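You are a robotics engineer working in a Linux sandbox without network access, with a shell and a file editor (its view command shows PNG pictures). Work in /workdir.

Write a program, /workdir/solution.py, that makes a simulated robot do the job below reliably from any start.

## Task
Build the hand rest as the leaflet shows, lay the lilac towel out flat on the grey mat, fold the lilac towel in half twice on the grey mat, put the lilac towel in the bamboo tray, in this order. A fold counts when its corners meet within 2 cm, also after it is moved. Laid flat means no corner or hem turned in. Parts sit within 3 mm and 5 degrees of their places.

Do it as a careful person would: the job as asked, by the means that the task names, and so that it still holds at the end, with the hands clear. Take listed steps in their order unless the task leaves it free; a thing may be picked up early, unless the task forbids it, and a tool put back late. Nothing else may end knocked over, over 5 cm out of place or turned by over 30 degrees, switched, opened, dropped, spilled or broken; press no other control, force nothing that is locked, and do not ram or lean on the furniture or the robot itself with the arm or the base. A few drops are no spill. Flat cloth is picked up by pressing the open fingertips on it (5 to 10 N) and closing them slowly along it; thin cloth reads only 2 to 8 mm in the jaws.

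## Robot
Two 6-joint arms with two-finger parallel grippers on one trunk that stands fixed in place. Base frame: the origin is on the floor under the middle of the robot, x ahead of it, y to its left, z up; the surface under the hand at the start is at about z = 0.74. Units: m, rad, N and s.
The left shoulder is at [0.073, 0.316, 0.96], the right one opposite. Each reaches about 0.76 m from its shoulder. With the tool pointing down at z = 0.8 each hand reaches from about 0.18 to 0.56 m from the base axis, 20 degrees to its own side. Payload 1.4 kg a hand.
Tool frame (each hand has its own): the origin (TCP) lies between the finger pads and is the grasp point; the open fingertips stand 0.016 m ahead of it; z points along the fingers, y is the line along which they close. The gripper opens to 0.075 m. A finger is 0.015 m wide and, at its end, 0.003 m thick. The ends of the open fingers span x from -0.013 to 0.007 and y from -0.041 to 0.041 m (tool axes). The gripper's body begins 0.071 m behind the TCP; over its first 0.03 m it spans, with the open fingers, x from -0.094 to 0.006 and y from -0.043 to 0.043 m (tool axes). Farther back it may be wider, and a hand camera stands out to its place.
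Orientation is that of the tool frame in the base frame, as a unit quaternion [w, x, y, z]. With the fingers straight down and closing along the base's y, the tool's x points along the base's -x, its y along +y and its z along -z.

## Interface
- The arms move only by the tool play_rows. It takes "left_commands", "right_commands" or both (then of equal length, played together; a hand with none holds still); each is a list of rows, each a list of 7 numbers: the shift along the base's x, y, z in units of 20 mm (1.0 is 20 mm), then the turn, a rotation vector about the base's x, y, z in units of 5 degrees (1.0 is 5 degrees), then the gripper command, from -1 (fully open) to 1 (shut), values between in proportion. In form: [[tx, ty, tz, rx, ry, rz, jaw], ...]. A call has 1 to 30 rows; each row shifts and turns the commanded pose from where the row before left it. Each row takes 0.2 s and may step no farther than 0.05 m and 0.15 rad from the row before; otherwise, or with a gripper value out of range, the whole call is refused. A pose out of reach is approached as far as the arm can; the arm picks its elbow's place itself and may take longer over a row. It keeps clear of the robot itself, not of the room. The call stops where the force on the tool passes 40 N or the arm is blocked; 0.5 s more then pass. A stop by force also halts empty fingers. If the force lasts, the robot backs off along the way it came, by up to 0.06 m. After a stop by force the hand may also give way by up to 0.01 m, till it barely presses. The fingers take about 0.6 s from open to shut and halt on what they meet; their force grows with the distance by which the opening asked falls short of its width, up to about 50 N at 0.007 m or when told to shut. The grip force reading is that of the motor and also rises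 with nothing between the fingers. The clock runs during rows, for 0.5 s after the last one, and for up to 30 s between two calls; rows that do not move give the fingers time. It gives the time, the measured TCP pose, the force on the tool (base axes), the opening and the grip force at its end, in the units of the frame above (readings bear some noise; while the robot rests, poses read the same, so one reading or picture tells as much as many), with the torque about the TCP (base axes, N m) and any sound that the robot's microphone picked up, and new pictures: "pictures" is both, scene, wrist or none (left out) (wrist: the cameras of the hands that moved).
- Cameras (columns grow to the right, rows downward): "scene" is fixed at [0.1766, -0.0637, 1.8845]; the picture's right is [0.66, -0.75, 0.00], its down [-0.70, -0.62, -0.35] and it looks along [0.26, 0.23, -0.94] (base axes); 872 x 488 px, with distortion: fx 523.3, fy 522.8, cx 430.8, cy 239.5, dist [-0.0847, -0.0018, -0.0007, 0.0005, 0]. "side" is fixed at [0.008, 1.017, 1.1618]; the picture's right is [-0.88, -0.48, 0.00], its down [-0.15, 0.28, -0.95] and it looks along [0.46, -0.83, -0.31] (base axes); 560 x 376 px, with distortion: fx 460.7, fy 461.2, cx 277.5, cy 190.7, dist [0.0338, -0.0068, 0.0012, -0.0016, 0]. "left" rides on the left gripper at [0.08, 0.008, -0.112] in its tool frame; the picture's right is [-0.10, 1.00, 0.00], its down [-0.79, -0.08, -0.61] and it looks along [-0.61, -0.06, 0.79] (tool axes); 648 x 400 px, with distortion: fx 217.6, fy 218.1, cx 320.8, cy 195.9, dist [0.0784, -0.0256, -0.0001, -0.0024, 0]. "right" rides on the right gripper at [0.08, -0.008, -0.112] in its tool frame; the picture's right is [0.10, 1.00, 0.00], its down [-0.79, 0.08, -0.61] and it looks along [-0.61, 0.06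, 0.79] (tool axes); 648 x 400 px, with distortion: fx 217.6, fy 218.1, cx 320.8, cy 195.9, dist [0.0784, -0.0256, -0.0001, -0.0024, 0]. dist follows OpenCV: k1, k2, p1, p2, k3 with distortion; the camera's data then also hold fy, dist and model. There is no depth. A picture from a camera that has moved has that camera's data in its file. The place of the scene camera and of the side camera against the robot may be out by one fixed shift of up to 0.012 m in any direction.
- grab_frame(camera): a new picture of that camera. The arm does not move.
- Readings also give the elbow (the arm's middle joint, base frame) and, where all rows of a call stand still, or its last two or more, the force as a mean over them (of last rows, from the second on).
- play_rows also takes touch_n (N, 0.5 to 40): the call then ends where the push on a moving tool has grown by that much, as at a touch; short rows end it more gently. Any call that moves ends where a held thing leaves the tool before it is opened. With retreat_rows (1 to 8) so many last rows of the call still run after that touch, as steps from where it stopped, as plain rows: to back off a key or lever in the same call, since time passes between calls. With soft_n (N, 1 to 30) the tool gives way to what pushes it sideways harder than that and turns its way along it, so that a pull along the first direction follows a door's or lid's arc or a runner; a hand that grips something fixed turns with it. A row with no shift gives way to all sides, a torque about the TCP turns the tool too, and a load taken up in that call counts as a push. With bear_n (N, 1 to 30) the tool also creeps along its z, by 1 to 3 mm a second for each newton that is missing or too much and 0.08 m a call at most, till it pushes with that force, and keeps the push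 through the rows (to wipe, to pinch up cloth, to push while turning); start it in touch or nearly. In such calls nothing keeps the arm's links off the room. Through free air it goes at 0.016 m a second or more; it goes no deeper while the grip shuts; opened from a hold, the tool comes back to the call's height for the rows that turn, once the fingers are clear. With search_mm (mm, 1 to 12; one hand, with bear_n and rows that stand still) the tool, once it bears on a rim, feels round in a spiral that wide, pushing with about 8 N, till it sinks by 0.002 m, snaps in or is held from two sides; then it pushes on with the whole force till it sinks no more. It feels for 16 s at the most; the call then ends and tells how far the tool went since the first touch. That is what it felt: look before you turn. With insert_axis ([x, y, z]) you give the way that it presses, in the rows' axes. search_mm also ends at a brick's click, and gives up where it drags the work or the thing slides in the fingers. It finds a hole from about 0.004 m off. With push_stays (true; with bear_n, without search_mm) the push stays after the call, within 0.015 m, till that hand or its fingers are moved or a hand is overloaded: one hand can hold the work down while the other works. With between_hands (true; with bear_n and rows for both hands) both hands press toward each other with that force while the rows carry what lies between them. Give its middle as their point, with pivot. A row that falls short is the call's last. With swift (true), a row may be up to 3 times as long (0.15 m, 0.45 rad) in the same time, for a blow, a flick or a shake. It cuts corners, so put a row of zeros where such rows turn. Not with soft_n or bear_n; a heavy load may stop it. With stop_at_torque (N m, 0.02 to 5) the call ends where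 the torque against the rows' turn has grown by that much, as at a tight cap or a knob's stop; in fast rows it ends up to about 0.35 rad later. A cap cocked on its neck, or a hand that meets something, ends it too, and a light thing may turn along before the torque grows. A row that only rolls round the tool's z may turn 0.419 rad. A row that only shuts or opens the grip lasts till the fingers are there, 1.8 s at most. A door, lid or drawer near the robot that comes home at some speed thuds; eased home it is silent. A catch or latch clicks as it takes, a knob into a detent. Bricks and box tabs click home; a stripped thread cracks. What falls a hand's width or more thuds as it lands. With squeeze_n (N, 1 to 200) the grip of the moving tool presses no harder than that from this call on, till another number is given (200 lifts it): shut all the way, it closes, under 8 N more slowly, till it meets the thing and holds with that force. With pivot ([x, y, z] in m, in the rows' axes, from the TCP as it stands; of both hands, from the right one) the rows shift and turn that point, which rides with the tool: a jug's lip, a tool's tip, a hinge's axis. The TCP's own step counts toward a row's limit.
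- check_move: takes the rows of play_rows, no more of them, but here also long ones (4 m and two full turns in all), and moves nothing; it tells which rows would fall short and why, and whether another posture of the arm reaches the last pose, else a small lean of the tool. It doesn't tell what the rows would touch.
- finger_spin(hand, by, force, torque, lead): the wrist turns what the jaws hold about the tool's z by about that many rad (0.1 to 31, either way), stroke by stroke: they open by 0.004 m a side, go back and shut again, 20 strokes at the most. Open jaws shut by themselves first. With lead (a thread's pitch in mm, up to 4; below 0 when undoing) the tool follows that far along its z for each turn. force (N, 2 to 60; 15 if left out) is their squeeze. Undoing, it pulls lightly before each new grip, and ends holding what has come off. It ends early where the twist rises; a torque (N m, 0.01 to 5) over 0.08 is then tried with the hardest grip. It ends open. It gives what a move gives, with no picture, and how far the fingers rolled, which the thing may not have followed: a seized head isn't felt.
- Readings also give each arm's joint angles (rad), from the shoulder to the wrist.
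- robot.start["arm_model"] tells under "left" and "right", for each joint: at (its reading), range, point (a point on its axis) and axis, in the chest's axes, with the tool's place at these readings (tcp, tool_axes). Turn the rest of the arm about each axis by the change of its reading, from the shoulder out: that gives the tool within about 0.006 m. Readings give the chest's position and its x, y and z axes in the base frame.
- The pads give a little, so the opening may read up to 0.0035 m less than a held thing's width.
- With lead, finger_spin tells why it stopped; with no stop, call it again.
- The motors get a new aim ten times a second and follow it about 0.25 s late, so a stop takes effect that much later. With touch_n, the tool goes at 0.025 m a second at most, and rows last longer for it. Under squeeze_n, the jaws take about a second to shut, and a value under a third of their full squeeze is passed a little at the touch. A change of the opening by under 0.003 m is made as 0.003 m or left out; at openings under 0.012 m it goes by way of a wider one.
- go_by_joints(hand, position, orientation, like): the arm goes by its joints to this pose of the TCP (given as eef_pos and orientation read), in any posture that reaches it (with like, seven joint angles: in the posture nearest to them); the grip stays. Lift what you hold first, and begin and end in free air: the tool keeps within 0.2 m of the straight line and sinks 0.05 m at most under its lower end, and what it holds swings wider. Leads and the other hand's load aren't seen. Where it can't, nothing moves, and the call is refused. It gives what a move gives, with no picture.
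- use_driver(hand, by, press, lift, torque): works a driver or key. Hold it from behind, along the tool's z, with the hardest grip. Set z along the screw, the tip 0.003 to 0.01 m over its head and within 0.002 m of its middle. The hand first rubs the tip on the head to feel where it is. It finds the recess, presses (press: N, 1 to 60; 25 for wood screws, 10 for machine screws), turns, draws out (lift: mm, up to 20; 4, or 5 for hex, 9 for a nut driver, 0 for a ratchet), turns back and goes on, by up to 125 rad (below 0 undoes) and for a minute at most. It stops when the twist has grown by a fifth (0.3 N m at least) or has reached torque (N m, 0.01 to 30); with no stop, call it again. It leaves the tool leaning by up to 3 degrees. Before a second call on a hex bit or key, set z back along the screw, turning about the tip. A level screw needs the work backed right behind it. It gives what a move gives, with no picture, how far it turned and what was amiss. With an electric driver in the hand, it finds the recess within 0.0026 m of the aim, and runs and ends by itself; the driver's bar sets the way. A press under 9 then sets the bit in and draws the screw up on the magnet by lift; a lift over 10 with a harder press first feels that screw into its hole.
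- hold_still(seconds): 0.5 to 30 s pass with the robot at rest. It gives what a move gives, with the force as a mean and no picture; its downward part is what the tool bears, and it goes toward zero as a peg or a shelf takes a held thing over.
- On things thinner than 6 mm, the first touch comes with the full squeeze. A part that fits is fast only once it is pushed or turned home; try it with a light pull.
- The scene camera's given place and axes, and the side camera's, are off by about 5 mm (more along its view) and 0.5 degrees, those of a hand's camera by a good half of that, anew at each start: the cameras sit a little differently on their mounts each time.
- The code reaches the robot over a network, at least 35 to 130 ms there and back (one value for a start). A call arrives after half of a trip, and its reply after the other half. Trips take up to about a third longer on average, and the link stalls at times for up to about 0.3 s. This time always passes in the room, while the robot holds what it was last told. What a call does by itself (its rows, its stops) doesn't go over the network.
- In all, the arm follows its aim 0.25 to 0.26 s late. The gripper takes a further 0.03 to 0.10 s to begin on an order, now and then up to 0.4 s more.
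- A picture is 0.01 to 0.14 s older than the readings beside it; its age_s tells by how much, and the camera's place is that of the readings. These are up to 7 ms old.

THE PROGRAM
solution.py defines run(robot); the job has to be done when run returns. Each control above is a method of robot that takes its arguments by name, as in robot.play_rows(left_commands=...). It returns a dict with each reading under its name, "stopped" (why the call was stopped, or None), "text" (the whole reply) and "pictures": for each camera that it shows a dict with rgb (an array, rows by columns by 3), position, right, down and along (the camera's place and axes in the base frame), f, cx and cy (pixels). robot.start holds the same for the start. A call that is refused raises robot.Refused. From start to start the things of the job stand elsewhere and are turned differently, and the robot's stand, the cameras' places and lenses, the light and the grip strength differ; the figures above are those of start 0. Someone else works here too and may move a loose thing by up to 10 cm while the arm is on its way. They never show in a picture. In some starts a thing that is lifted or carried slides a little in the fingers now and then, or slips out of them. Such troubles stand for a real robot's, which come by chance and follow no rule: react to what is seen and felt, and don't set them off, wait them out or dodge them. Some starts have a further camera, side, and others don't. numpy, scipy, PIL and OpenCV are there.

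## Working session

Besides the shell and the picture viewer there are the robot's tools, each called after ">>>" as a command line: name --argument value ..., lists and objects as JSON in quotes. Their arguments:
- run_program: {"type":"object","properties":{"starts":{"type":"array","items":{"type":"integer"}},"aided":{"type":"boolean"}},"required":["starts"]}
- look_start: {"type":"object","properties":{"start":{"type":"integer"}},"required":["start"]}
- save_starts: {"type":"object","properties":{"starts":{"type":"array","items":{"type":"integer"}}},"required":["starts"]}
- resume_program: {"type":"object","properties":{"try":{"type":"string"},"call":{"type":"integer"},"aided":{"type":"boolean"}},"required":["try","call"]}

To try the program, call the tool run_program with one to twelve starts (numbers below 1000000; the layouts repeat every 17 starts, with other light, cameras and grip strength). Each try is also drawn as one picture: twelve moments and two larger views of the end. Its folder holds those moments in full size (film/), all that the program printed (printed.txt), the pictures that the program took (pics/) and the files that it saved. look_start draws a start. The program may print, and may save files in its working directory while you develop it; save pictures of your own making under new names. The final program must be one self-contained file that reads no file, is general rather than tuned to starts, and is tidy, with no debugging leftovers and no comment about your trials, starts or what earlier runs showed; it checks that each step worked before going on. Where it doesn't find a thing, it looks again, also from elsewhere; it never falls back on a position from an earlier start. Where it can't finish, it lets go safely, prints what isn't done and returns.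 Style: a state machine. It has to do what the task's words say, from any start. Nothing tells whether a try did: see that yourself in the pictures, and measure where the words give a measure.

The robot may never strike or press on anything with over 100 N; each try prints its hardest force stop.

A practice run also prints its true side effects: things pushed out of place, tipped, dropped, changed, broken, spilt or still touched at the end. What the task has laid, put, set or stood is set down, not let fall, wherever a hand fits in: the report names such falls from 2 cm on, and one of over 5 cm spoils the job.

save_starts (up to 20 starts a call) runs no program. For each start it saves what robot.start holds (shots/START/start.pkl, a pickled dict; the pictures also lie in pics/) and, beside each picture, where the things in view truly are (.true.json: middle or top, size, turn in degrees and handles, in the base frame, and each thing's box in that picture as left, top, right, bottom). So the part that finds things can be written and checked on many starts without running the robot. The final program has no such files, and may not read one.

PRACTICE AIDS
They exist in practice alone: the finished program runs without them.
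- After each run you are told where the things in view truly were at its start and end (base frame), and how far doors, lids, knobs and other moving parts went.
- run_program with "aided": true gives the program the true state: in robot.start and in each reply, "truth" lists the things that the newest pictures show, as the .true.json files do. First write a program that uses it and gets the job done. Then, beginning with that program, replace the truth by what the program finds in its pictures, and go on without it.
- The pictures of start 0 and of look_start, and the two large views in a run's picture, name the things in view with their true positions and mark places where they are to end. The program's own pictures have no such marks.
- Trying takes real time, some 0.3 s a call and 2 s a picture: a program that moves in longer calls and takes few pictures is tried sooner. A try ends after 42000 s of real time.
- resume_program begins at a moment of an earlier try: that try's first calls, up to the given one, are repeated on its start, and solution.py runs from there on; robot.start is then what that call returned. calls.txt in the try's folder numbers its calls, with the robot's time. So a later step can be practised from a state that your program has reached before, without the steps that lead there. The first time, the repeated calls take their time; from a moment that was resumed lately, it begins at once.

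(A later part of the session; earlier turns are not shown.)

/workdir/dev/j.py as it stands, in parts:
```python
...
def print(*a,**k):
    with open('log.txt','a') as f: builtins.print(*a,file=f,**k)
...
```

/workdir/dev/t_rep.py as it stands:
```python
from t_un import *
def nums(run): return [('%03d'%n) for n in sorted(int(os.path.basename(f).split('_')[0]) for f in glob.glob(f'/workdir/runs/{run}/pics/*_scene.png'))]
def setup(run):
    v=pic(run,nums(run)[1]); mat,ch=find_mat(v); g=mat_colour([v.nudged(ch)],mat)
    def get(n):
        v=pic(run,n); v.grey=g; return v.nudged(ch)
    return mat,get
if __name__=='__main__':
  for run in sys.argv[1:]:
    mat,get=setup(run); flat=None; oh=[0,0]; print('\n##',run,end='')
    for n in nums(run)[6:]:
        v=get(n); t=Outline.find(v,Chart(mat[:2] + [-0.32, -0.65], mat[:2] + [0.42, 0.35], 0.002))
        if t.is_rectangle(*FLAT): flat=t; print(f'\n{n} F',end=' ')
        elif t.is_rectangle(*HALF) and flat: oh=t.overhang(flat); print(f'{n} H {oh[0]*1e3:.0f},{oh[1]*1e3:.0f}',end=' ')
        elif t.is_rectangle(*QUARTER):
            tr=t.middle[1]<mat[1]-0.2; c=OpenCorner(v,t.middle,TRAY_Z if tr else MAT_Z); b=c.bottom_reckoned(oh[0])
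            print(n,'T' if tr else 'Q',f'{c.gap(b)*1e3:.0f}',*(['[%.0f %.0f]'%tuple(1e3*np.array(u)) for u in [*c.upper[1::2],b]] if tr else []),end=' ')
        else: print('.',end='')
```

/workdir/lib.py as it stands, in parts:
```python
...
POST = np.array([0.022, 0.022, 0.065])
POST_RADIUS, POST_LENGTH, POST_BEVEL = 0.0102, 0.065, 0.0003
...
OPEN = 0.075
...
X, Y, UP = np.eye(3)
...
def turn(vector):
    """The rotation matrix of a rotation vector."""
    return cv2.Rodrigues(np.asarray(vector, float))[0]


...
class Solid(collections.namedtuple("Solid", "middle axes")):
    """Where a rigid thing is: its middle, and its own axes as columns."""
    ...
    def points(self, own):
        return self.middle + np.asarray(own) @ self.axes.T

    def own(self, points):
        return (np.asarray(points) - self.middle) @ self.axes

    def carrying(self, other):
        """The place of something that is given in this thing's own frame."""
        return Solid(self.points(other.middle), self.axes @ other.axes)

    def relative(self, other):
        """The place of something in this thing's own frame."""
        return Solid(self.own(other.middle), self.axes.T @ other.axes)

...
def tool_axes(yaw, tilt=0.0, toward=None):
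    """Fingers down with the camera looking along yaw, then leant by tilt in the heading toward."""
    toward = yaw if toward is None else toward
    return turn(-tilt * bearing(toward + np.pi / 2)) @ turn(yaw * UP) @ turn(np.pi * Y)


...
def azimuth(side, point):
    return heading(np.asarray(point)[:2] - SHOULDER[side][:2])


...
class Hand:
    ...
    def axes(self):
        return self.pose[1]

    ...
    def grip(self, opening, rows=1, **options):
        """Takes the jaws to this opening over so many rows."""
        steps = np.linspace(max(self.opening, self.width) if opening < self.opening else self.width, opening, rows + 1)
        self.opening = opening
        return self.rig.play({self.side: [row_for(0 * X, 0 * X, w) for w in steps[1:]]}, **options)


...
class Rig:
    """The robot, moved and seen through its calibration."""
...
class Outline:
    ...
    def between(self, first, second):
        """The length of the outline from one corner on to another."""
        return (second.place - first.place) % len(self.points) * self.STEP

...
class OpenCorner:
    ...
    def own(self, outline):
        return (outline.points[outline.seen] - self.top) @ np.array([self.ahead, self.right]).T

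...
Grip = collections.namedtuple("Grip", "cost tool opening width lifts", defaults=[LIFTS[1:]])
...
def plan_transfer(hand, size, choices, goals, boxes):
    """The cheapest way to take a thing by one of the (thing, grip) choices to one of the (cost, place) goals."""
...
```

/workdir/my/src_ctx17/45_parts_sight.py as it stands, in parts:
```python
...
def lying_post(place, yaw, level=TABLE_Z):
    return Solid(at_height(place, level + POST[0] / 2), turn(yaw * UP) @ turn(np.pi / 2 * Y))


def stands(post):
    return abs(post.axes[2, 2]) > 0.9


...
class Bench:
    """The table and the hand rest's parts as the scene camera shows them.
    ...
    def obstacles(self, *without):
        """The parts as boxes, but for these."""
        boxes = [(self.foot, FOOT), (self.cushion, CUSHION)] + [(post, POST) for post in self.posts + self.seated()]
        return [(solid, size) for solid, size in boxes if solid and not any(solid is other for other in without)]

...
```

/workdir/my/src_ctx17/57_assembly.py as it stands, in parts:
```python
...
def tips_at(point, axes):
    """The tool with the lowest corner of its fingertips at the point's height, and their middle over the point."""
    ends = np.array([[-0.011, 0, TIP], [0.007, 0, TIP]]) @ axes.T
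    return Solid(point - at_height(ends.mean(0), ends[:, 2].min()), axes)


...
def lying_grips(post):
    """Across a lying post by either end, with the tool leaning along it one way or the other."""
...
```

```bash
cd /workdir && cat > my/ends_109.txt <<'E'
196 [[0.503, -0.277, 0.748], [0.512, -0.262, 0.757], [0.502, -0.264, 0.762], [0.504, -0.272, 0.766]]
197 [[0.506, -0.318, 0.758], [0.509, -0.32, 0.753], [0.508, -0.327, 0.748], [0.506, -0.327, 0.765]]
198 [[0.55, -0.249, 0.754], [0.549, -0.248, 0.759], [0.548, -0.259, 0.767], [0.545, -0.257, 0.748]]
199 [[0.544, -0.215, 0.761], [0.551, -0.215, 0.776], [0.541, -0.22, 0.748], [0.544, -0.211, 0.756]]
200 [[0.559, -0.32, 0.76], [0.559, -0.321, 0.769], [0.553, -0.33, 0.748], [0.553, -0.319, 0.754]]
201 [[0.552, -0.309, 0.759], [0.552, -0.321, 0.773], [0.549, -0.321, 0.748], [0.552, -0.31, 0.753]]
202 [[0.614, -0.11, 0.76], [0.609, -0.126, 0.771], [0.611, -0.122, 0.748], [0.608, -0.113, 0.752]]
203 [[0.555, -0.113, 0.759], [0.561, -0.123, 0.771], [0.553, -0.124, 0.748], [0.556, -0.108, 0.752]]
205 [[0.614, -0.226, 0.749], [0.622, -0.219, 0.775], [0.618, -0.216, 0.762], [0.616, -0.209, 0.754]]
E
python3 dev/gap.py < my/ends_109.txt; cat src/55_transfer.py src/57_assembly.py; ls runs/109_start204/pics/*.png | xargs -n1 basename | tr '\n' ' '
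```

```text
196 G 17.5 3D 19.7
197 G 9.2 3D 17.1
198 G 11.0 3D 19.3
199 G 11.2 3D 30.1
200 G 11.7 3D 23.6
201 G 12.4 3D 25.2
202 G 16.8 3D 23.4
203 G 16.3 3D 24.7
205 G 17.1 3D 28.1
# ---------------------------------------------------------------------------------------------
# Moving rigid parts
# ---------------------------------------------------------------------------------------------

LIFTS = (0.004, 0.012, 0.035, 0.06, 0.09, 0.12)
Grip = collections.namedtuple("Grip", "cost tool opening width lifts", defaults=[LIFTS[1:]])
Plan = collections.namedtuple("Plan", "cost thing grip goal lift")
# Where round its seat a part is tried, in turn.
NUDGES = np.vstack([np.outer([-0.001, -0.0035, 0.0], X), 0.0035 * arc(np.array([0, 2, 4, 1, 5]) * np.pi / 3),
                    0.0065 * arc(np.array([3, 0, 2, 4, 1, 5]) * np.pi / 3)])


def clearance(points, boxes):
    """The least distance from the points to any of the boxes."""
    return min([np.linalg.norm(np.maximum(np.abs(solid.own(points)) - size / 2, 0), axis=1).min()
                for solid, size in boxes], default=1.0)


def box_points(size):
    return np.array(list(itertools.product(*[np.linspace(-s / 2, s / 2, 2 + int(s / 0.02)) for s in size])))


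def way_between(start, goal, lift, count=9):
    """A thing's places from over its start to over its goal, all at the height of the lift."""
    level = max(start.middle[2] + lift, goal.middle[2] + min(lift, 0.015))
    steps = [start.toward(goal, share) for share in np.linspace(0, 1, count)]
    return [step.raised(level - step.middle[2]) for step in steps]


def plan_transfer(hand, size, choices, goals, boxes):
    """The cheapest way to take a thing by one of the (thing, grip) choices to one of the (cost, place) goals."""
    shape = box_points(size)

    def fits(tool, opening, margin):
        points = tool.points(hand_shape(opening))
        return hand.reaches(*tool) and points[:, 2].min() > TABLE_Z + 0.001 and clearance(points, boxes) > margin

    def stands_at(place, grip, opening, margin):
        return all(fits(place.raised(height).carrying(grip.tool), opening, margin) for height in (0.0, 0.05))

    def passes(plan, margin):
        way = way_between(plan.thing, plan.goal, plan.lift, 17)
        return (stands_at(plan.goal, plan.grip, plan.grip.width + 0.016, margin)
                and all(clearance(step.points(shape), boxes) > margin + 0.003 for step in way[2:-2])
                and all(fits(step.carrying(plan.grip.tool), plan.grip.width, margin + 0.003) for step in way))

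    def failures(tool):
        return sum(norm(tool.middle - other.middle) < 0.02 and norm(turn_between(tool.axes, other.axes)) < 0.17
                   for other in hand.failed_grips)

    plans = []
    choices = [(thing, grip._replace(cost=grip.cost + 0.25 * failures(thing.carrying(grip.tool))))
               for thing, grip in choices]
    for margin, penalty in ((0.01, 0.0), (0.002, 0.5)):
        takes = [(thing, grip) for thing, grip in choices if stands_at(thing, grip, grip.opening, margin)]
        for (thing, grip), (cost, goal) in itertools.product(takes, goals):
            cost += penalty + grip.cost + 0.04 * np.arccos(np.clip(np.sum(thing.axes * goal.axes) / 2 - 0.5, -1, 1))
            plans += [(Plan(cost + 4 * lift, thing, grip, goal, lift), margin) for lift in grip.lifts]
    return next((plan for plan, margin in sorted(plans, key=lambda pair: pair[0].cost) if passes(plan, margin)), None)


class Load:
    """A part on its way in a hand; offset is where the tool is in the part's own frame."""

    def __init__(self, hand, plan, name):
        self.hand, self.plan, self.name, self.offset = hand, plan, name, plan.grip.tool
        self.origin = plan.thing

    def __enter__(self):
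        return self

    def __exit__(self, kind, *_):
        """Whatever went wrong, a part that is still in the hand is set down where it was taken."""
        if kind:
            self.hand.failed_grips.append(self.plan.thing.carrying(self.plan.grip.tool))
        if kind and self.hand.opening == 0.0:
            with contextlib.suppress(Trouble):
                self.check()
                self.go([self.place.raised(0.02)] + way_between(self.origin, self.plan.goal, self.plan.lift)[::-1],
                        speed=0.12)
                self.lower(self.origin, 0.01)
            self.release()

    @property
    def place(self):
        return self.hand.pose.carrying(self.offset.relative(Solid.level(0 * X)))

    def seen_at(self, place):
        self.offset = place.relative(self.hand.pose)

    def check(self):
        if abs(self.hand.width - self.plan.grip.width) > 0.008:
            raise Trouble("the %s is not in the hand" % self.name)

    def hover(self, place, *points):
        """The picture from the open hand round this place of the part, drawn back till the points show."""
        tool = place.carrying(self.offset)
        behind = max([tool.own(point)[0] - 0.07 for point in points] + [0.0])
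        back = at_height(tool.axes[:, 0], 0.0)
        self.hand.opening = self.plan.grip.opening
        for share in np.linspace(1, 0, 5):
            position = tool.middle + back * share * behind / (back @ back)
            if self.hand.reaches(position, tool.axes, 0.05):
                break
        self.hand.travel(position, tool.axes)
        return self.hand.look()

    def take(self, thing, height, squeeze):
        """Goes down round the part from just above it and closes the jaws."""
        hand, tool = self.hand, thing.carrying(self.offset)
        hand.settle(*tool.raised(height))
        for _ in range(2):
            hand.move(*tool, touch_n=5)
            if hand.position[2] < tool.middle[2] + 0.003:
                break
        if hand.position[2] > tool.middle[2] + 0.006:
            raise Trouble("the fingers met something over the %s" % self.name)
        hand.grip(0.0, squeeze_n=squeeze)
        hand.rig.note("took")
        self.origin = thing
        self.check()

    def go(self, places, **options):
        stopped = self.hand.rig.follow({self.hand.side: [place.carrying(self.offset) for place in places]}, **options)
        self.check()
        return stopped

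    def carry(self, goal):
        """Lifts the part and takes it to over its goal."""
        way = way_between(self.plan.thing, goal, self.plan.lift)
        shift = at_height(self.place.middle - way[0].middle, 0.0)
        way = [step.nudged(np.r_[shift * share, 0, 0, 0]) for step, share in zip(way, np.linspace(1, 0, len(way)))]
        for places, speed in ((way[:1], 0.1), (way[1:], 0.15)):
            if self.go(places, speed=speed) and norm(self.place.middle - places[-1].middle) > 0.012:
                raise Trouble("the %s was stopped on its way" % self.name)

    def lower(self, goal, height):
        """Lowers the part from this height over its goal till it touches; gives how far above the goal that is."""
        self.hand.settle(*goal.raised(height).carrying(self.offset))
        self.go([goal.raised(-0.01)], touch_n=4)
        return self.place.middle[2] - goal.middle[2]

    def press(self, goal, force):
        """Pushes the part down with this force; gives how far above its goal it then is."""
        self.hand.rig.play({self.hand.side: [row_for(0 * X, 0 * X, 0.0)] * 6}, bear_n=force, insert_axis=[0, 0, -1])
        self.check()
        return self.place.middle[2] - goal.middle[2]

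    def drag(self, goal, force):
        """Slides the part over the table to its goal, bearing down on it all the way."""
        self.press(goal, force)
        self.go([Solid(at_height(goal.middle, self.place.middle[2]), self.place.axes)],
                speed=0.06, bear_n=force, insert_axis=[0, 0, -1])

    def feel(self, rim):
        """Sets the part on this place, so that how high it sits in the fingers is known by feel."""
        self.lower(rim, 0.014)
        height = self.press(rim, 6) + 0.0015
        if not -0.009 < height < 0.016:
            raise Trouble("the %s did not meet its seat" % self.name)
        self.seen_at(self.place.raised(-height))
        self.hand.rig.log("rim", height)

    def fit_into(self, seat, depth, aside, sight=lambda seat: seat):
        """Pushes the part home in a seat so deep, measured from the rim aside of it.

        sight(seat) finds the seat anew from just above it."""
        for nudge in NUDGES:
            self.feel(seat.raised(depth).nudged(np.r_[aside, 0, 0, 0]))
            self.go([self.place.raised(0.008), seat.raised(depth + 0.012)], speed=0.08, rest=1)
            seat = sight(seat)
            aim = Solid(seat.points(nudge), seat.axes)
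            self.lower(aim, depth + 0.005)
            high = self.press(aim, 7)
            if high < depth - 0.004:
                high = self.press(aim, 16)
            self.hand.rig.log("pressed", high, self.place.middle - seat.middle)
            self.hand.rig.note("pressed")
            if -0.008 < high < 0.0:
                return self.release()
            self.go([self.place.raised(depth + 0.012 - np.clip(high, 0.0, 0.008))], speed=0.08)
        raise Trouble("the %s would not go home" % self.name)

    def release(self):
        self.hand.grip(min(self.plan.grip.opening, self.plan.grip.width + 0.016), rows=4)
        self.hand.rig.follow({self.hand.side: self.hand.over(*self.hand.pose)[:3]}, speed=0.12)
# ---------------------------------------------------------------------------------------------
# Building the hand rest
# ---------------------------------------------------------------------------------------------

OFF_MAT = 0.12
SPINS = np.arange(0, 2 * np.pi, np.pi / 10)


def tips_at(point, axes):
    """The tool with the lowest corner of its fingertips at the point's height, and their middle over the point."""
    ends = np.array([[-0.011, 0, TIP], [0.007, 0, TIP]]) @ axes.T
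    return Solid(point - at_height(ends.mean(0), ends[:, 2].min()), axes)


def foot_grips():
    """Across the foot's middle; or, only to slide it, by the middle hole and an end hole or a long side."""
    for half, tilt in itertools.product((0.0, np.pi), np.arange(0.0, 0.6, 0.05)):
        yield Grip(0.5 * tilt + 0.1, tips_at(-0.004 * UP, tool_axes(half, tilt)), OPEN, 0.069, LIFTS)
        for (across, opening, width), sign in itertools.product(((X, 0.067, 0.051), (Y, 0.041, 0.027)), (1, -1)):
            point = at_height(sign * across * (opening / 2 + 0.0015), FOOT[2] / 2 - 0.008)
            tool = tips_at(point, tool_axes(heading(across) - np.pi / 2 + half, tilt))
            yield Grip(0.5 * abs(tilt - 0.1) + 0.1 * across[1], tool, opening, width, LIFTS[:1])


def foot_hooks():
    """The shut fingers hooked into the middle hole, to draw a far foot nearer without turning it."""
    for spin, tilt in itertools.product(SPINS, np.arange(0.3, 0.9, 0.05)):
        tool = tips_at(0.006 * bearing(spin) + (FOOT[2] / 2 - 0.008) * UP, tool_axes(spin, tilt))
        yield Grip(tilt, tool, 0.0, 0.0, [0.0])


def post_grip(tilt, below=0.012):
    return Grip(tilt, Solid((POST_LENGTH / 2 - below) * UP + 0.003 * -X, tool_axes(0.0, tilt)), 0.046, 0.021)


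def cushion_grips():
    """Across the cushion's middle, where it has no leaning to tip in the fingers."""
    for tilt in np.arange(0.0, 0.8, 0.05):
        yield Grip(tilt, Solid(-0.003 * X + 0.002 * UP, tool_axes(0.0, tilt)), OPEN, 0.053)


def spine(middles, yaw, size):
    """Points along the middle line of a long part, for each of its places."""
    return middles[:, None] + np.linspace(-0.5, 0.5, 9)[:, None] * (size[0] - 0.7 * size[1]) * bearing(yaw)[:2]


def least_on(bench, field, middles, yaw, size):
    """The least that a field of distances leaves beside a long part, for each of its places."""
    return sample(field, bench.chart.cells(spine(middles, yaw, size))).min(1) - 0.55 * size[1]


def spot_costs(hand, bench, middles, yaw, size, off_mat):
    """What speaks against these places for a long part: being near the mat, or too far or too near for the arm."""
    outward = middles - SHOULDER[hand.side][:2]
    crowding = np.maximum(0, off_mat - least_on(bench, bench.off_mat, middles, yaw, size))
    return (100 * crowding ** 2 + 15 * np.maximum(0, np.linalg.norm(outward, axis=1) - 0.44)
            + 8 * np.maximum(0, 0.28 - spine(middles, yaw, size)[..., 0].min(1))
            + 0.1 * np.abs(wrap(yaw - np.arctan2(outward[:, 1], outward[:, 0]), np.pi)))


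def spots_for(hand, bench, thing, size, room, off_mat, sliding=False):
    """The best free place for a long part at each turn, with its cost; when sliding, with a free way there."""
    middles, spots = bench.chart.points[::4, ::4].reshape(-1, 2), []
    shift = middles - thing.middle[:2]
    for twist in np.linspace(-np.pi / 2, np.pi / 2, 13):
        free = least_on(bench, room, middles, thing.yaw + twist, size)
        cost = (spot_costs(hand, bench, middles, thing.yaw + twist, size, off_mat) + 10 * (free < 0.012)
                + 12 * np.maximum(0, 0.03 - free) + 0.3 * np.linalg.norm(shift, axis=1))
        for share in np.linspace(0.2, 0.85, 5) if sliding else []:
            cost += 10 * (least_on(bench, room, middles - (1 - share) * shift, thing.yaw + share * twist, size) < 0.005)
        if cost.min() < 10:
            middle = at_height(middles[cost.argmin()], thing.middle[2])
            spots.append((cost.min(), Solid.level(middle, thing.yaw + twist)))
    return spots


def foot_spots(hand, bench, sliding, *gone):
    return spots_for(hand, bench, bench.foot, FOOT, bench.room((bench.foot, FOOT), *gone), OFF_MAT, sliding)


def foot_cost(hand, bench, foot):
    return spot_costs(hand, bench, foot.middle[None, :2], foot.yaw, FOOT, OFF_MAT)[0]


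def cushion_is_in_the_way(hand, bench):
    """Whether the foot would find a much better place if the cushion were gone."""
    now, then = (min([cost for cost, _ in foot_spots(hand, bench, False, *gone)], default=10.0)
                 for gone in ([], [(bench.cushion, CUSHION)]))
    return then < min(now, foot_cost(hand, bench, bench.foot)) - 0.4


def plan_foot(hand, bench):
    """A move that takes the foot to a place clearly better for building and for the towel; None if there is none."""
    foot, spots = bench.foot, foot_spots(hand, bench, True) + foot_spots(hand, bench, False)
    nearer = [Solid(foot.toward(spot, share).middle, foot.axes) for _, spot in spots for share in (0.3, 0.5, 0.7)]

    def plan(grips, goals):
        goals = [(cost, goal) for cost, goal in goals if cost < foot_cost(hand, bench, foot) - 0.3]
        return plan_transfer(hand, FOOT, [(foot, grip) for grip in grips], goals, bench.obstacles(foot))

    is_far = norm((foot.middle - SHOULDER[hand.side])[:2]) > 0.52
    return (plan(foot_grips(), spots)
            or plan(foot_hooks(), [(foot_cost(hand, bench, spot), spot) for spot in nearer if is_far]))


def seen_again(fit, view, guess, name):
    solid, share = fit_about(fit, view, guess)
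    LOG("share", name, share, solid.middle - guess.middle)
    if share < 0.62:
        raise Trouble("the %s is not where it was" % name)
    return solid


def move_foot(hand, plan):
    with Load(hand, plan, "foot") as load:
        foot = seen_again(fit_foot, load.hover(plan.thing.raised(0.024)), plan.thing, "foot")
        hand.rig.log("foot", foot, plan)
        load.take(foot, 0.018, 25 if plan.lift < 0.01 else 200)
        load.seen_at(Solid(at_height(load.place.middle, plan.thing.middle[2]), foot.axes))
        if plan.lift:
            load.carry(plan.goal)
            load.lower(plan.goal, min(plan.lift, 0.008))
        else:
            load.drag(plan.goal, 8)
        hand.rig.note("carried")
        load.release()


def take_post(load, bench, post):
    """Looks at the post again from above and takes it."""
    others = [other for other in bench.posts + bench.seated() if other is not post]
    seen = post_near(load.hover(load.plan.thing.raised(0.05)), post, others)
    load.hand.rig.log("post", seen, load.plan)
    if seen is None or stands(seen) != stands(post) or norm(seen.middle - post.middle) > 0.025:
        bench.close_looks += [seen] if seen else []
        raise Trouble("the post is not where it was")
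    twist = 0.0 if stands(post) else wrap(heading(seen.axes[:, 2]) - heading(post.axes[:, 2]), np.pi)
    seen = Solid(seen.middle, turn(twist * UP) @ load.plan.thing.axes)
    load.take(seen, 0.034, 40)
    load.seen_at(seen)


def standing_grips(hand, post):
    radial = azimuth(hand.side, post.middle)
    return [(post.spun(radial + spin), post_grip(tilt)._replace(cost=tilt + 0.05 * abs(wrap(spin))))
            for spin in SPINS for tilt in np.arange(0.0, 0.85, 0.1)]


def lying_grips(post):
    """Across a lying post by either end, with the tool leaning along it one way or the other."""
    for half, tilt in itertools.product((0.0, np.pi), np.arange(-0.65, 0.8, 0.05)):
        thing = Solid(post.middle, turn(half * UP) @ post.axes)
        lying = lying_post(post.middle[:2], 0.0, post.middle[2] - POST[0] / 2)
        tool = tips_at(lying.middle + [0.012 * np.sign(-tilt), 0.0, -0.008], tool_axes(0.0, tilt))
        yield thing, Grip(0.3 * abs(tilt), lying.relative(tool), 0.046, 0.021)


def post_spots(hand, bench, post):
    """A few free places for a post that are in easy reach, with their costs."""
    room, points = bench.room((post, POST))[::4, ::4].ravel(), bench.chart.points[::4, ::4].reshape(-1, 2)
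    reach = np.linalg.norm(points - SHOULDER[hand.side][:2], axis=1)
    cost = (10 * np.maximum(0, 0.06 - room) + 3 * np.abs(reach - 0.37)
            + np.linalg.norm(points - post.middle[:2], axis=1) + 10 * (room < 0.025)
            + 0.4 * (bench.off_mat[::4, ::4].ravel() < 0.02))
    for _ in range(8):
        best = cost.argmin()
        if cost[best] < 10:
            yield cost[best], points[best]
        cost = np.where(np.linalg.norm(points - points[best], axis=1) < 0.05, np.inf, cost)


def stand_post_up(hand, bench, post):
    """Stands a fallen post on its end; if it lies badly for that, lays it where that can be done."""
    choices, spots = list(lying_grips(post)), list(post_spots(hand, bench, post))
    upright = [(cost, standing_post(place).spun(spin).spun(half, Y))
               for cost, place in spots for spin in SPINS[::2] for half in (0.0, np.pi)]
    across = [(cost + 0.6, lying_post(place, azimuth(hand.side, place) + sign * np.pi / 2))
              for cost, place in spots for sign in (1, -1)]
    plan = plan_transfer(hand, POST, choices, upright + across, bench.obstacles(post))
    if plan is None:
        raise Trouble("there is no way to pick a fallen post up")
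    with Load(hand, plan, "post") as load:
        take_post(load, bench, post)
        load.carry(plan.goal)
        load.lower(plan.goal, 0.01)
        hand.rig.note("stood")
        load.release()


def behind_posts(view, posts):
    """The view with what these posts hide blanked out."""
    view = view.standing(view.position, view.axes)
    for post in posts:
        view.hidden = view.hidden | grown(post_pixels(view, post), 2)
    return view


def fit_one_post(hand, bench, post):
    """Takes a standing post and pushes it home in an empty hole."""
    empty = [hole for hole, filled in zip(HOLES, bench.filled) if not filled]
    hole = max(empty, key=lambda hole: norm(bench.foot.points(hole) - post.middle))
    seat = Solid.level(seated_post(bench.foot, hole).middle, azimuth(hand.side, bench.foot.points(hole)))
    plan = plan_transfer(hand, POST, standing_grips(hand, post),
                         [(0.1 * abs(wrap(spin)), seat.spun(spin)) for spin in SPINS], bench.obstacles(post))
    if plan is None:
        raise Trouble("there is no way to take a post to the foot")

    def sight(seat):
        view = hand.look()
        held = fit_post(view, load.place, IN_HAND, on_wood=False)[0]
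        foot = seen_again(fit_foot, behind_posts(view, [held] + bench.seated()),
                          bench.foot.nudged(np.r_[seat.middle - plan.goal.middle, 0, 0, 0]), "foot")
        found = Solid(seated_post(foot, hole).middle, seat.axes)
        held = fit_post(view, held.raised(found.middle[2] - seat.middle[2]), IN_HAND, on_wood=False)[0]
        hand.rig.log("over", foot, load.place.relative(held))
        hand.rig.note("over")
        if norm((held.middle - load.place.middle)[:2]) > 0.007:
            raise Trouble("the post has turned in the fingers")
        load.seen_at(Solid(held.middle, load.place.axes))
        return found

    with Load(hand, plan, "post") as load:
        take_post(load, bench, post)
        aside = bench.foot.axes[:, 1] * np.copysign(0.016, bench.foot.own(SHOULDER[hand.side])[1])
        load.carry(plan.goal.nudged(np.r_[aside + HOLE_DEPTH * UP, 0, 0, 0]))
        load.fit_into(plan.goal, HOLE_DEPTH, aside, sight)


def straighten(hand, foot, post):
    """Closes the jaws loosely round a post's top from two sides, which tips it upright if it leans in its hole."""
    radial = azimuth(hand.side, post.middle)
    for yaw in radial + wrap(foot.yaw + np.array([1, -1]) * np.pi / 4 - radial, np.pi):
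        hand.opening = 0.068
        hand.travel(*hand.route([post.points(0.018 * UP)], [tool_axes(yaw)])[0])
        hand.grip(0.026, rows=5)
        hand.grip(0.068)


def plan_cushion(hand, bench, goals):
    """The load of the cushion for one of the goals; a hand that must lean across it rolls it as it closes."""
    choices = [(bench.cushion.spun(half).spun(roll, X).raised(0.03 * abs(roll)),
                grip._replace(cost=grip.cost + 1.5 * abs(roll)))
               for half in (0.0, np.pi) for roll in np.arange(-0.35, 0.36, 0.07) for grip in cushion_grips()]
    plan = plan_transfer(hand, CUSHION, choices, goals, bench.obstacles(bench.cushion))
    if plan is None:
        raise Trouble("there is no way to move the cushion")
    return Load(hand, plan, "cushion")


def take_cushion(load, bench):
    view = load.hover(load.plan.thing.raised(0.06), *bench.cushion.points(BOX_CORNERS * CUSHION))
    cushion = seen_again(fit_cushion, view, bench.cushion, "cushion")
    load.hand.rig.log("cushion", cushion, 1.0, load.plan)
    load.hand.rig.note("cushion", load.hand)
    thing = cushion.carrying(bench.cushion.relative(load.plan.thing))
    load.take(thing, 0.04, 45)
    along = thing.axes[:, 0]
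    load.seen_at(load.place.nudged(np.r_[along * (along @ (thing.middle - load.place.middle)), 0, 0, 0]))


def shelve_cushion(hand, bench):
    """Sets the cushion down on the mat for the time being."""
    room = np.where(bench.off_mat < 0.02, bench.room((bench.cushion, CUSHION)), 0.0)
    spots = spots_for(hand, bench, bench.cushion, CUSHION, room, -1.0)
    with plan_cushion(hand, bench, [(cost, spot.spun(half)) for cost, spot in spots for half in (0.0, np.pi)]) as load:
        take_cushion(load, bench)
        load.carry(load.plan.goal)
        load.lower(load.plan.goal, 0.008)
        load.release()


def fit_the_cushion(hand, bench):
    """Takes the cushion and pushes its sockets home over the posts."""
    with plan_cushion(hand, bench, [(0.0, seated_cushion(bench.foot).spun(half)) for half in (0.0, np.pi)]) as load:
        goal = load.plan.goal
        view = load.hover(goal.raised(SOCKET_DEPTH + 0.004), *bench.foot.points(BOX_CORNERS * FOOT))
        foot = seen_again(fit_foot, behind_posts(view, bench.seated()), bench.foot, "foot")
        hand.rig.log("foot", foot)
        hand.rig.note("foot", hand)
        seat = seated_cushion(foot).carrying(seated_cushion(bench.foot).relative(goal))
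        take_cushion(load, bench)
        aside = 0.015 * seat.axes[:, 1]
        load.carry(seat.nudged(np.r_[aside + SOCKET_DEPTH * UP, 0, 0, 0]))
        hand.rig.note("carried")
        load.fit_into(seat, SOCKET_DEPTH, aside)
000_left.png 000_right.png 000_scene.png 000_side.png 002_scene.png 004_left.png 007_left.png 009_left.png 012_left.png 014_left.png 016_left.png 019_left.png 021_left.png 024_left.png 026_left.png 031_right.png 033_right.png 035_right.png 038_right.png 040_right.png 042_right.png 045_right.png 047_right.png 050_right.png 052_right.png 055_scene.png 058_left.png 075_scene.png 078_left.png 089_scene.png 091_left.png 109_left.png 122_scene.png 124_left.png 139_left.png 151_scene.png 153_left.png 162_scene.png 164_left.png 177_scene.png 178_scene.png 179_scene.png 180_scene.png 181_scene.png 182_scene.png 183_scene.png 184_scene.png 185_scene.png 186_scene.png 187_scene.png 188_scene.png 189_scene.png 190_scene.png 191_scene.png 192_scene.png 193_scene.png 194_scene.png 195_scene.png 196_scene.png 197_scene.png 198_scene.png 199_scene.png 200_scene.png 201_scene.png 202_scene.png 
```

View /workdir/runs/109_start204/film.png

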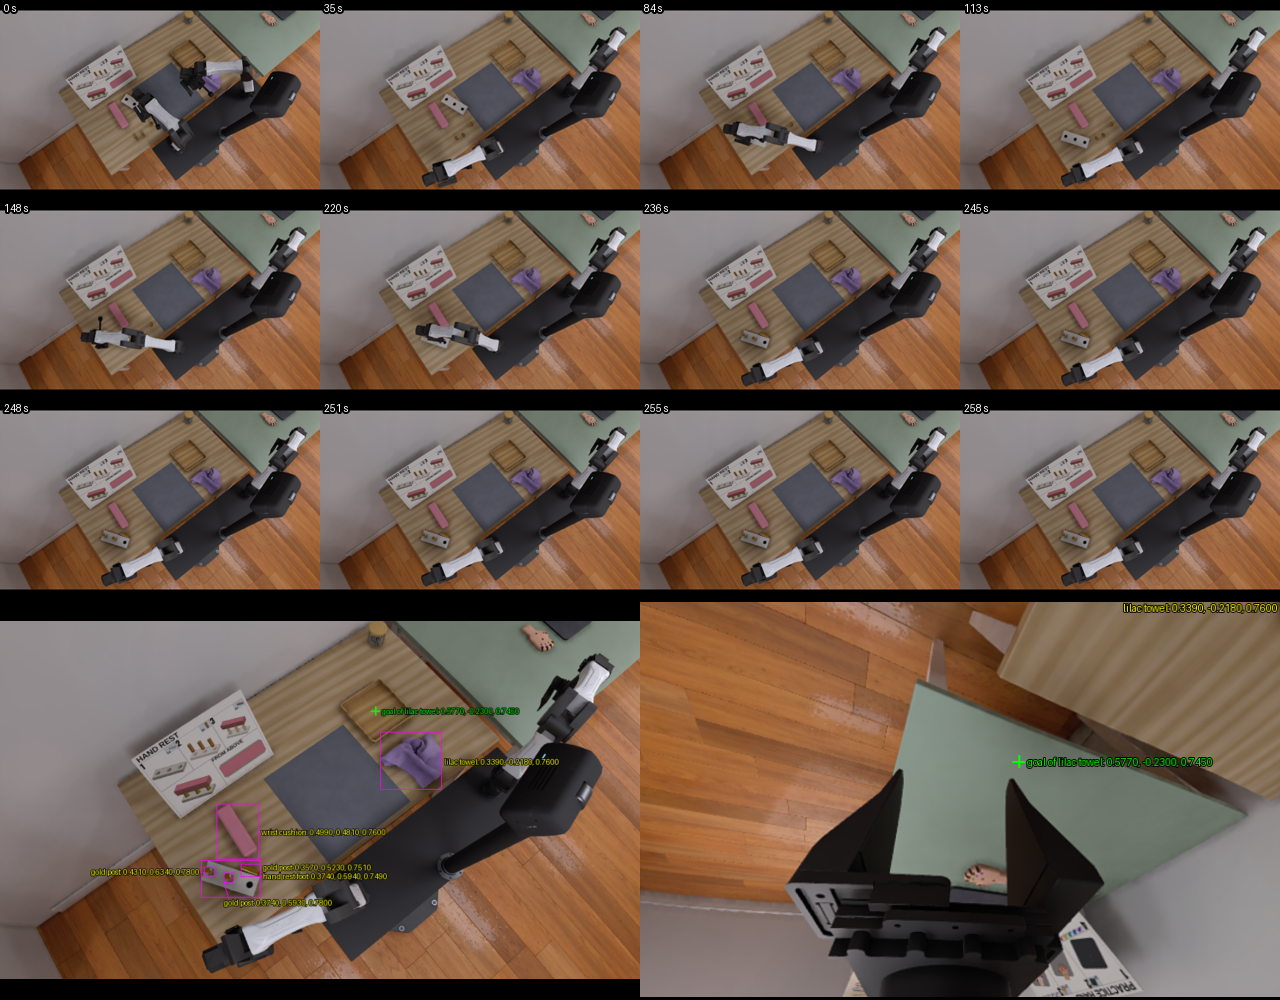

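```bash
cd /workdir && python3 - <<'E'
p='src/57_assembly.py'; s=open(p).read()
s=s.replace('''def post_spots(hand, bench, post):''','''def end_grips(post):
    """By both ends of a lying post, for one that lies so close along something that no finger fits between."""
    for half, tilt, aside in itertools.product((0.0, np.pi), np.arange(-0.4, 0.75, 0.1), (-0.004, 0.004)):
        thing = Solid(post.middle, turn(half * UP) @ post.axes)
        lying = lying_post(post.middle[:2], np.pi / 2, post.middle[2] - POST[0] / 2)
        tool = tips_at(lying.middle + [aside, 0.0, -0.007], tool_axes(0.0, tilt))
        yield thing, Grip(0.3 * abs(tilt), lying.relative(tool), OPEN, POST_LENGTH)


def post_spots(hand, bench, post):''')
s=s.replace('''    choices, spots = list(lying_grips(post)), list(post_spots(hand, bench, post))
''','''    spots, boxes = list(post_spots(hand, bench, post)), bench.obstacles(post)
''')
s=s.replace('''    plan = plan_transfer(hand, POST, choices, upright + across, bench.obstacles(post))
''','''    plan = (plan_transfer(hand, POST, lying_grips(post), upright + across, boxes)
            or plan_transfer(hand, POST, end_grips(post), across, boxes))
''')
open(p,'w').write(s)
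E
./build.sh && python3 dev/lint.py; cat b.sh; cat dev/j.py | cut -c1-200 | head -60; grep -n "def lying_post" -A6 src/45_parts_sight.py; cd dev; cat > t_204.py <<'E'
from t_rep import *
import time
class R: start={}
rig=Rig(R); hand=rig.left; mat,get=setup('109_start204'); b=None
for n in ('055','075','089','122','151','162','177'):
    b=Bench(get(n),mat,b); print(n,b.filled,[(p.middle,stands(p)) for p in b.posts])
def plans(post):
    spots, boxes = list(post_spots(hand, b, post)), b.obstacles(post)
    across = [(cost + 0.6, lying_post(place, azimuth(hand.side, place) + sign * np.pi / 2)) for cost, place in spots for sign in (1, -1)]
    t=time.time(); p=plan_transfer(hand, POST, end_grips(post), across, boxes)
    print(b.foot.own(post.middle),p and (round(p.cost,2),p.goal.middle,p.thing.carrying(p.grip.tool).axes[:,2],p.lift),'%.1fs'%(time.time()-t))
plans(b.posts[0])
for x,y,a in [(0,.0455,0),(.06,.0455,0),(0,-.0455,0),(-.06,-.0455,0),(.1055,0,np.pi/2),(-.1055,0,np.pi/2),(0.05,.043,0)]:
    b.posts[0]=lying_post(b.foot.points([x,y,0])[:2],b.foot.yaw+a); plans(b.posts[0])
E
python3 t_204.py; sed -n 145,152p ../runs/109_start204/calls.txt
```

```text
2495 solution.py
undefined set()
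#!/bin/bash
cd /workdir; cat dev/j.py dev/x.py > dev/_t.py; ./build.sh dev/_t.py
import os, pickle, time, glob, copy, traceback, builtins
np.set_printoptions(precision=3, suppress=True, linewidth=200)
def print(*a,**k):
    with open('log.txt','a') as f: builtins.print(*a,file=f,**k)
START=int(os.getcwd().split('start')[-1].split('_')[0]) if 'start' in os.getcwd() else -1
class Spy:
    def __init__(s,robot): s.r=robot; s.start=robot.start; s.Refused=robot.Refused; s.n=0; s.truth={}; s.t=0; s.note(robot.start); s.last=None
    def note(s,rep):
        tr=rep.get('truth') or []
        for t in tr:
            if t['name']!='gold post': s.truth[t['name']]=t
        s.truth['posts']=[t for t in tr if t['name']=='gold post']
        s.t=rep.get('time',s.t)
    def __getattr__(s,k):
        def f(**kw):
            rep=getattr(s.r,k)(**kw); s.n+=1; s.note(rep)
            open('texts.txt','a').write(f"--- {s.n} {k} { {a:(len(b) if a.endswith('commands') else b) for a,b in kw.items()} }\n{rep.get('text','')[:1500]}\n")
            if 'out of reach' in rep.get('text',''): print('   !!',s.n,[l[:170] for l in rep['text'].split('\n') if 'out of reach' in l])
            if rep.get('stopped') and 'touch_n' not in kw: print('   !stop',s.n,rep['stopped'][:150])
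            return rep
        return f
def fmt(x):
    if isinstance(x,Plan): return f'plan(from {fmt(x.thing)} to {fmt(x.goal)} lift {x.lift} cost {x.grip.cost:.2f} w {x.grip.width})'
    if isinstance(x,Solid): return f"<{' '.join('%.1f'%v for v in x.middle*1000)} | {' '.join('%.1f'%v for v in np.degrees(turn_between(np.eye(3),x.axes)))}>"
    if isinstance(x,np.ndarray): return '('+' '.join('%.0f'%v for v in x.ravel()*1000)+')'
    return f'{x:.3g}' if isinstance(x,float) else str(x)
class DevJob(Job):
    STOP=None; noting=False; KEEP=('first_fold','second_fold','put_away','check_tray','straighten_fold','check_folds')
    def __init__(s,robot):
        s.spy=Spy(robot); Job.__init__(s,s.spy); rig=s.rig; s.k=0; s.t0=time.time(); s.tmat=None
        rig.note=s.note; rig.log=s.log; globals()['LOG']=s.log; s.first=None; s.tag='x'
        scene=rig.scene
        def sc():
            v=scene(); s.keep(s.tag,'scene',v); return v
        rig.scene=sc
        for h in rig.hands.values():
            def lk(h=h,look=h.look):
                v=look()
                if s.tag in s.KEEP and not s.noting: s.keep(s.tag,h.side,v)
                return v
            h.look=lk
        if 'grey mat' in s.spy.truth: s.tmat=np.r_[s.spy.truth['grey mat']['top'],0]
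        t=robot.start['time']
        if t>1:
            fs=glob.glob(f'/workdir/my/state/{START}_*.pkl'); q=np.r_[robot.start['left_joint angles'],robot.start['right_joint angles']]
            f=min(fs,key=lambda f:abs(float(f.split('_')[-1][:-4])-t)); S=pickle.load(open(f,'rb')); print('resumed',f,t)
            s.first=S.pop('state'); s.spy.n=S.pop('n'); rig.scene_change,rig.greys,c=S.pop('rig'); s.__dict__.update(S); s.uncalibrated=[]
            s.tray=s.tray and Solid(*s.tray)
            if s.flat: d=s.flat; s.flat=Outline.__new__(Outline); s.flat.__dict__.update(d)
            if s.bench:
                b=s.bench; s.bench=B=Bench.__new__(Bench); B.foot=b['foot'] and Solid(*b['foot']); B.cushion=b['cushion'] and Solid(*b['cushion']); B.filled=b['filled']; B.posts=[]; B.close_looks=[]
            for a in SIDES: rig.hands[a].errors,rig.hands[a].mount,rig.hands[a].opening=c[a]
    def log(s,*a): print(f'[{s.spy.n}]',*map(fmt,a))
    def mine(s,p): return placed(np.array(p)-s.tmat[:3],s.mat)
    def keep(s,tag,c,v):
        s.k+=1; n=f's{s.k:03d}_{tag}_{c}'; cv2.imwrite(n+'.png',v.image[:,:,::-1].astype(np.uint8))
        pickle.dump((v.image.astype(np.uint8),v.position,v.axes,v.lens,np.packbits(v.hidden),s.spy.truth.get('lilac towel'),s.mat,s.tmat,v.grey,dict(s.spy.truth)),open(n+'.pkl','wb'))
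    def note(s,tag,*more):
        hs=[h for h in s.rig.hands.values() if h.opening==0 or h in more]
        if s.tmat is not None:
146:def lying_post(place, yaw, level=TABLE_Z):
147-    return Solid(at_height(place, level + POST[0] / 2), turn(yaw * UP) @ turn(np.pi / 2 * Y))
148-
149-
150-def stands(post):
151-    return abs(post.axes[2, 2]) > 0.9
152-
055 [False, False, False] [(array([0.317, 0.33 , 0.772]), np.True_), (array([0.287, 0.42 , 0.772]), np.True_), (array([0.299, 0.471, 0.772]), np.True_)]
075 [False, False, False] [(array([0.314, 0.33 , 0.772]), np.True_), (array([0.287, 0.42 , 0.772]), np.True_), (array([0.299, 0.471, 0.772]), np.True_)]
089 [False, False, False] [(array([0.317, 0.33 , 0.772]), np.True_), (array([0.287, 0.42 , 0.772]), np.True_), (array([0.299, 0.471, 0.772]), np.True_)]
122 [False, False, True] [(array([0.317, 0.33 , 0.772]), np.True_), (array([0.287, 0.42 , 0.772]), np.True_)]
151 [False, True, True] [(array([0.317, 0.33 , 0.772]), np.True_)]
162 [False, True, True] [(array([0.32 , 0.33 , 0.772]), np.True_)]
177 [False, True, True] [(array([0.368, 0.519, 0.751]), np.False_)]
[-0.055 -0.05   0.002] (np.float64(1.53), array([0.419, 0.387, 0.751]), array([ 0., -0., -1.]), 0.06) 0.1s
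[0.    0.045 0.002] (np.float64(1.47), array([0.287, 0.639, 0.751]), array([-0.,  0., -1.]), 0.035) 0.0s
[0.06  0.045 0.002] (np.float64(1.52), array([0.287, 0.639, 0.751]), array([-0.,  0., -1.]), 0.035) 0.0s
[ 0.    -0.046  0.002] (np.float64(1.56), array([0.419, 0.387, 0.751]), array([ 0., -0., -1.]), 0.06) 0.1s
[-0.06  -0.046  0.002] (np.float64(1.53), array([0.419, 0.387, 0.751]), array([ 0., -0., -1.]), 0.06) 0.1s
[ 0.106 -0.     0.002] (np.float64(1.84), array([0.419, 0.387, 0.751]), array([ 0.241,  0.171, -0.955]), 0.09) 0.3s
[-0.105 -0.     0.002] (np.float64(1.44), array([0.419, 0.387, 0.751]), array([ 0.,  0., -1.]), 0.035) 0.0s
[0.05  0.043 0.002] (np.float64(1.52), array([0.287, 0.639, 0.751]), array([-0.,  0., -1.]), 0.035) 0.0s
145 222.3 s play_rows
146 223.9 s play_rows
147 226.2 s play_rows
148 227.8 s play_rows
149 230.2 s play_rows
150 230.2 s grab_frame
151 231.4 s grab_frame
152 232.5 s grab_frame
```

```bash
cd /workdir && ls -la solution.py my/clean_109.py && diff my/clean_109.py solution.py; ls | head -50; ls -d */ ; nproc
```

```text
-rw-r--r-- 1 agent agent 123136 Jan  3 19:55 my/clean_109.py
-rw-r--r-- 1 agent agent 123758 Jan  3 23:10 solution.py
1651a1652,1660
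> def end_grips(post):
>     """By both ends of a lying post, for one that lies so close along something that no finger fits between."""
>     for half, tilt, aside in itertools.product((0.0, np.pi), np.arange(-0.4, 0.75, 0.1), (-0.004, 0.004)):
>         thing = Solid(post.middle, turn(half * UP) @ post.axes)
>         lying = lying_post(post.middle[:2], np.pi / 2, post.middle[2] - POST[0] / 2)
>         tool = tips_at(lying.middle + [aside, 0.0, -0.007], tool_axes(0.0, tilt))
>         yield thing, Grip(0.3 * abs(tilt), lying.relative(tool), OPEN, POST_LENGTH)
> 
> 
1668c1677
<     choices, spots = list(lying_grips(post)), list(post_spots(hand, bench, post))
---
>     spots, boxes = list(post_spots(hand, bench, post)), bench.obstacles(post)
1673c1682,1683
<     plan = plan_transfer(hand, POST, choices, upright + across, bench.obstacles(post))
---
>     plan = (plan_transfer(hand, POST, lying_grips(post), upright + across, boxes)
>             or plan_transfer(hand, POST, end_grips(post), across, boxes))
__pycache__
b.sh
build.sh
dev
lib.py
log.txt
my
pics
runs
shots
solution.py
src
src_ctx5a
start0
__pycache__/
dev/
my/
pics/
runs/
shots/
src/
src_ctx5a/
start0/
2
```

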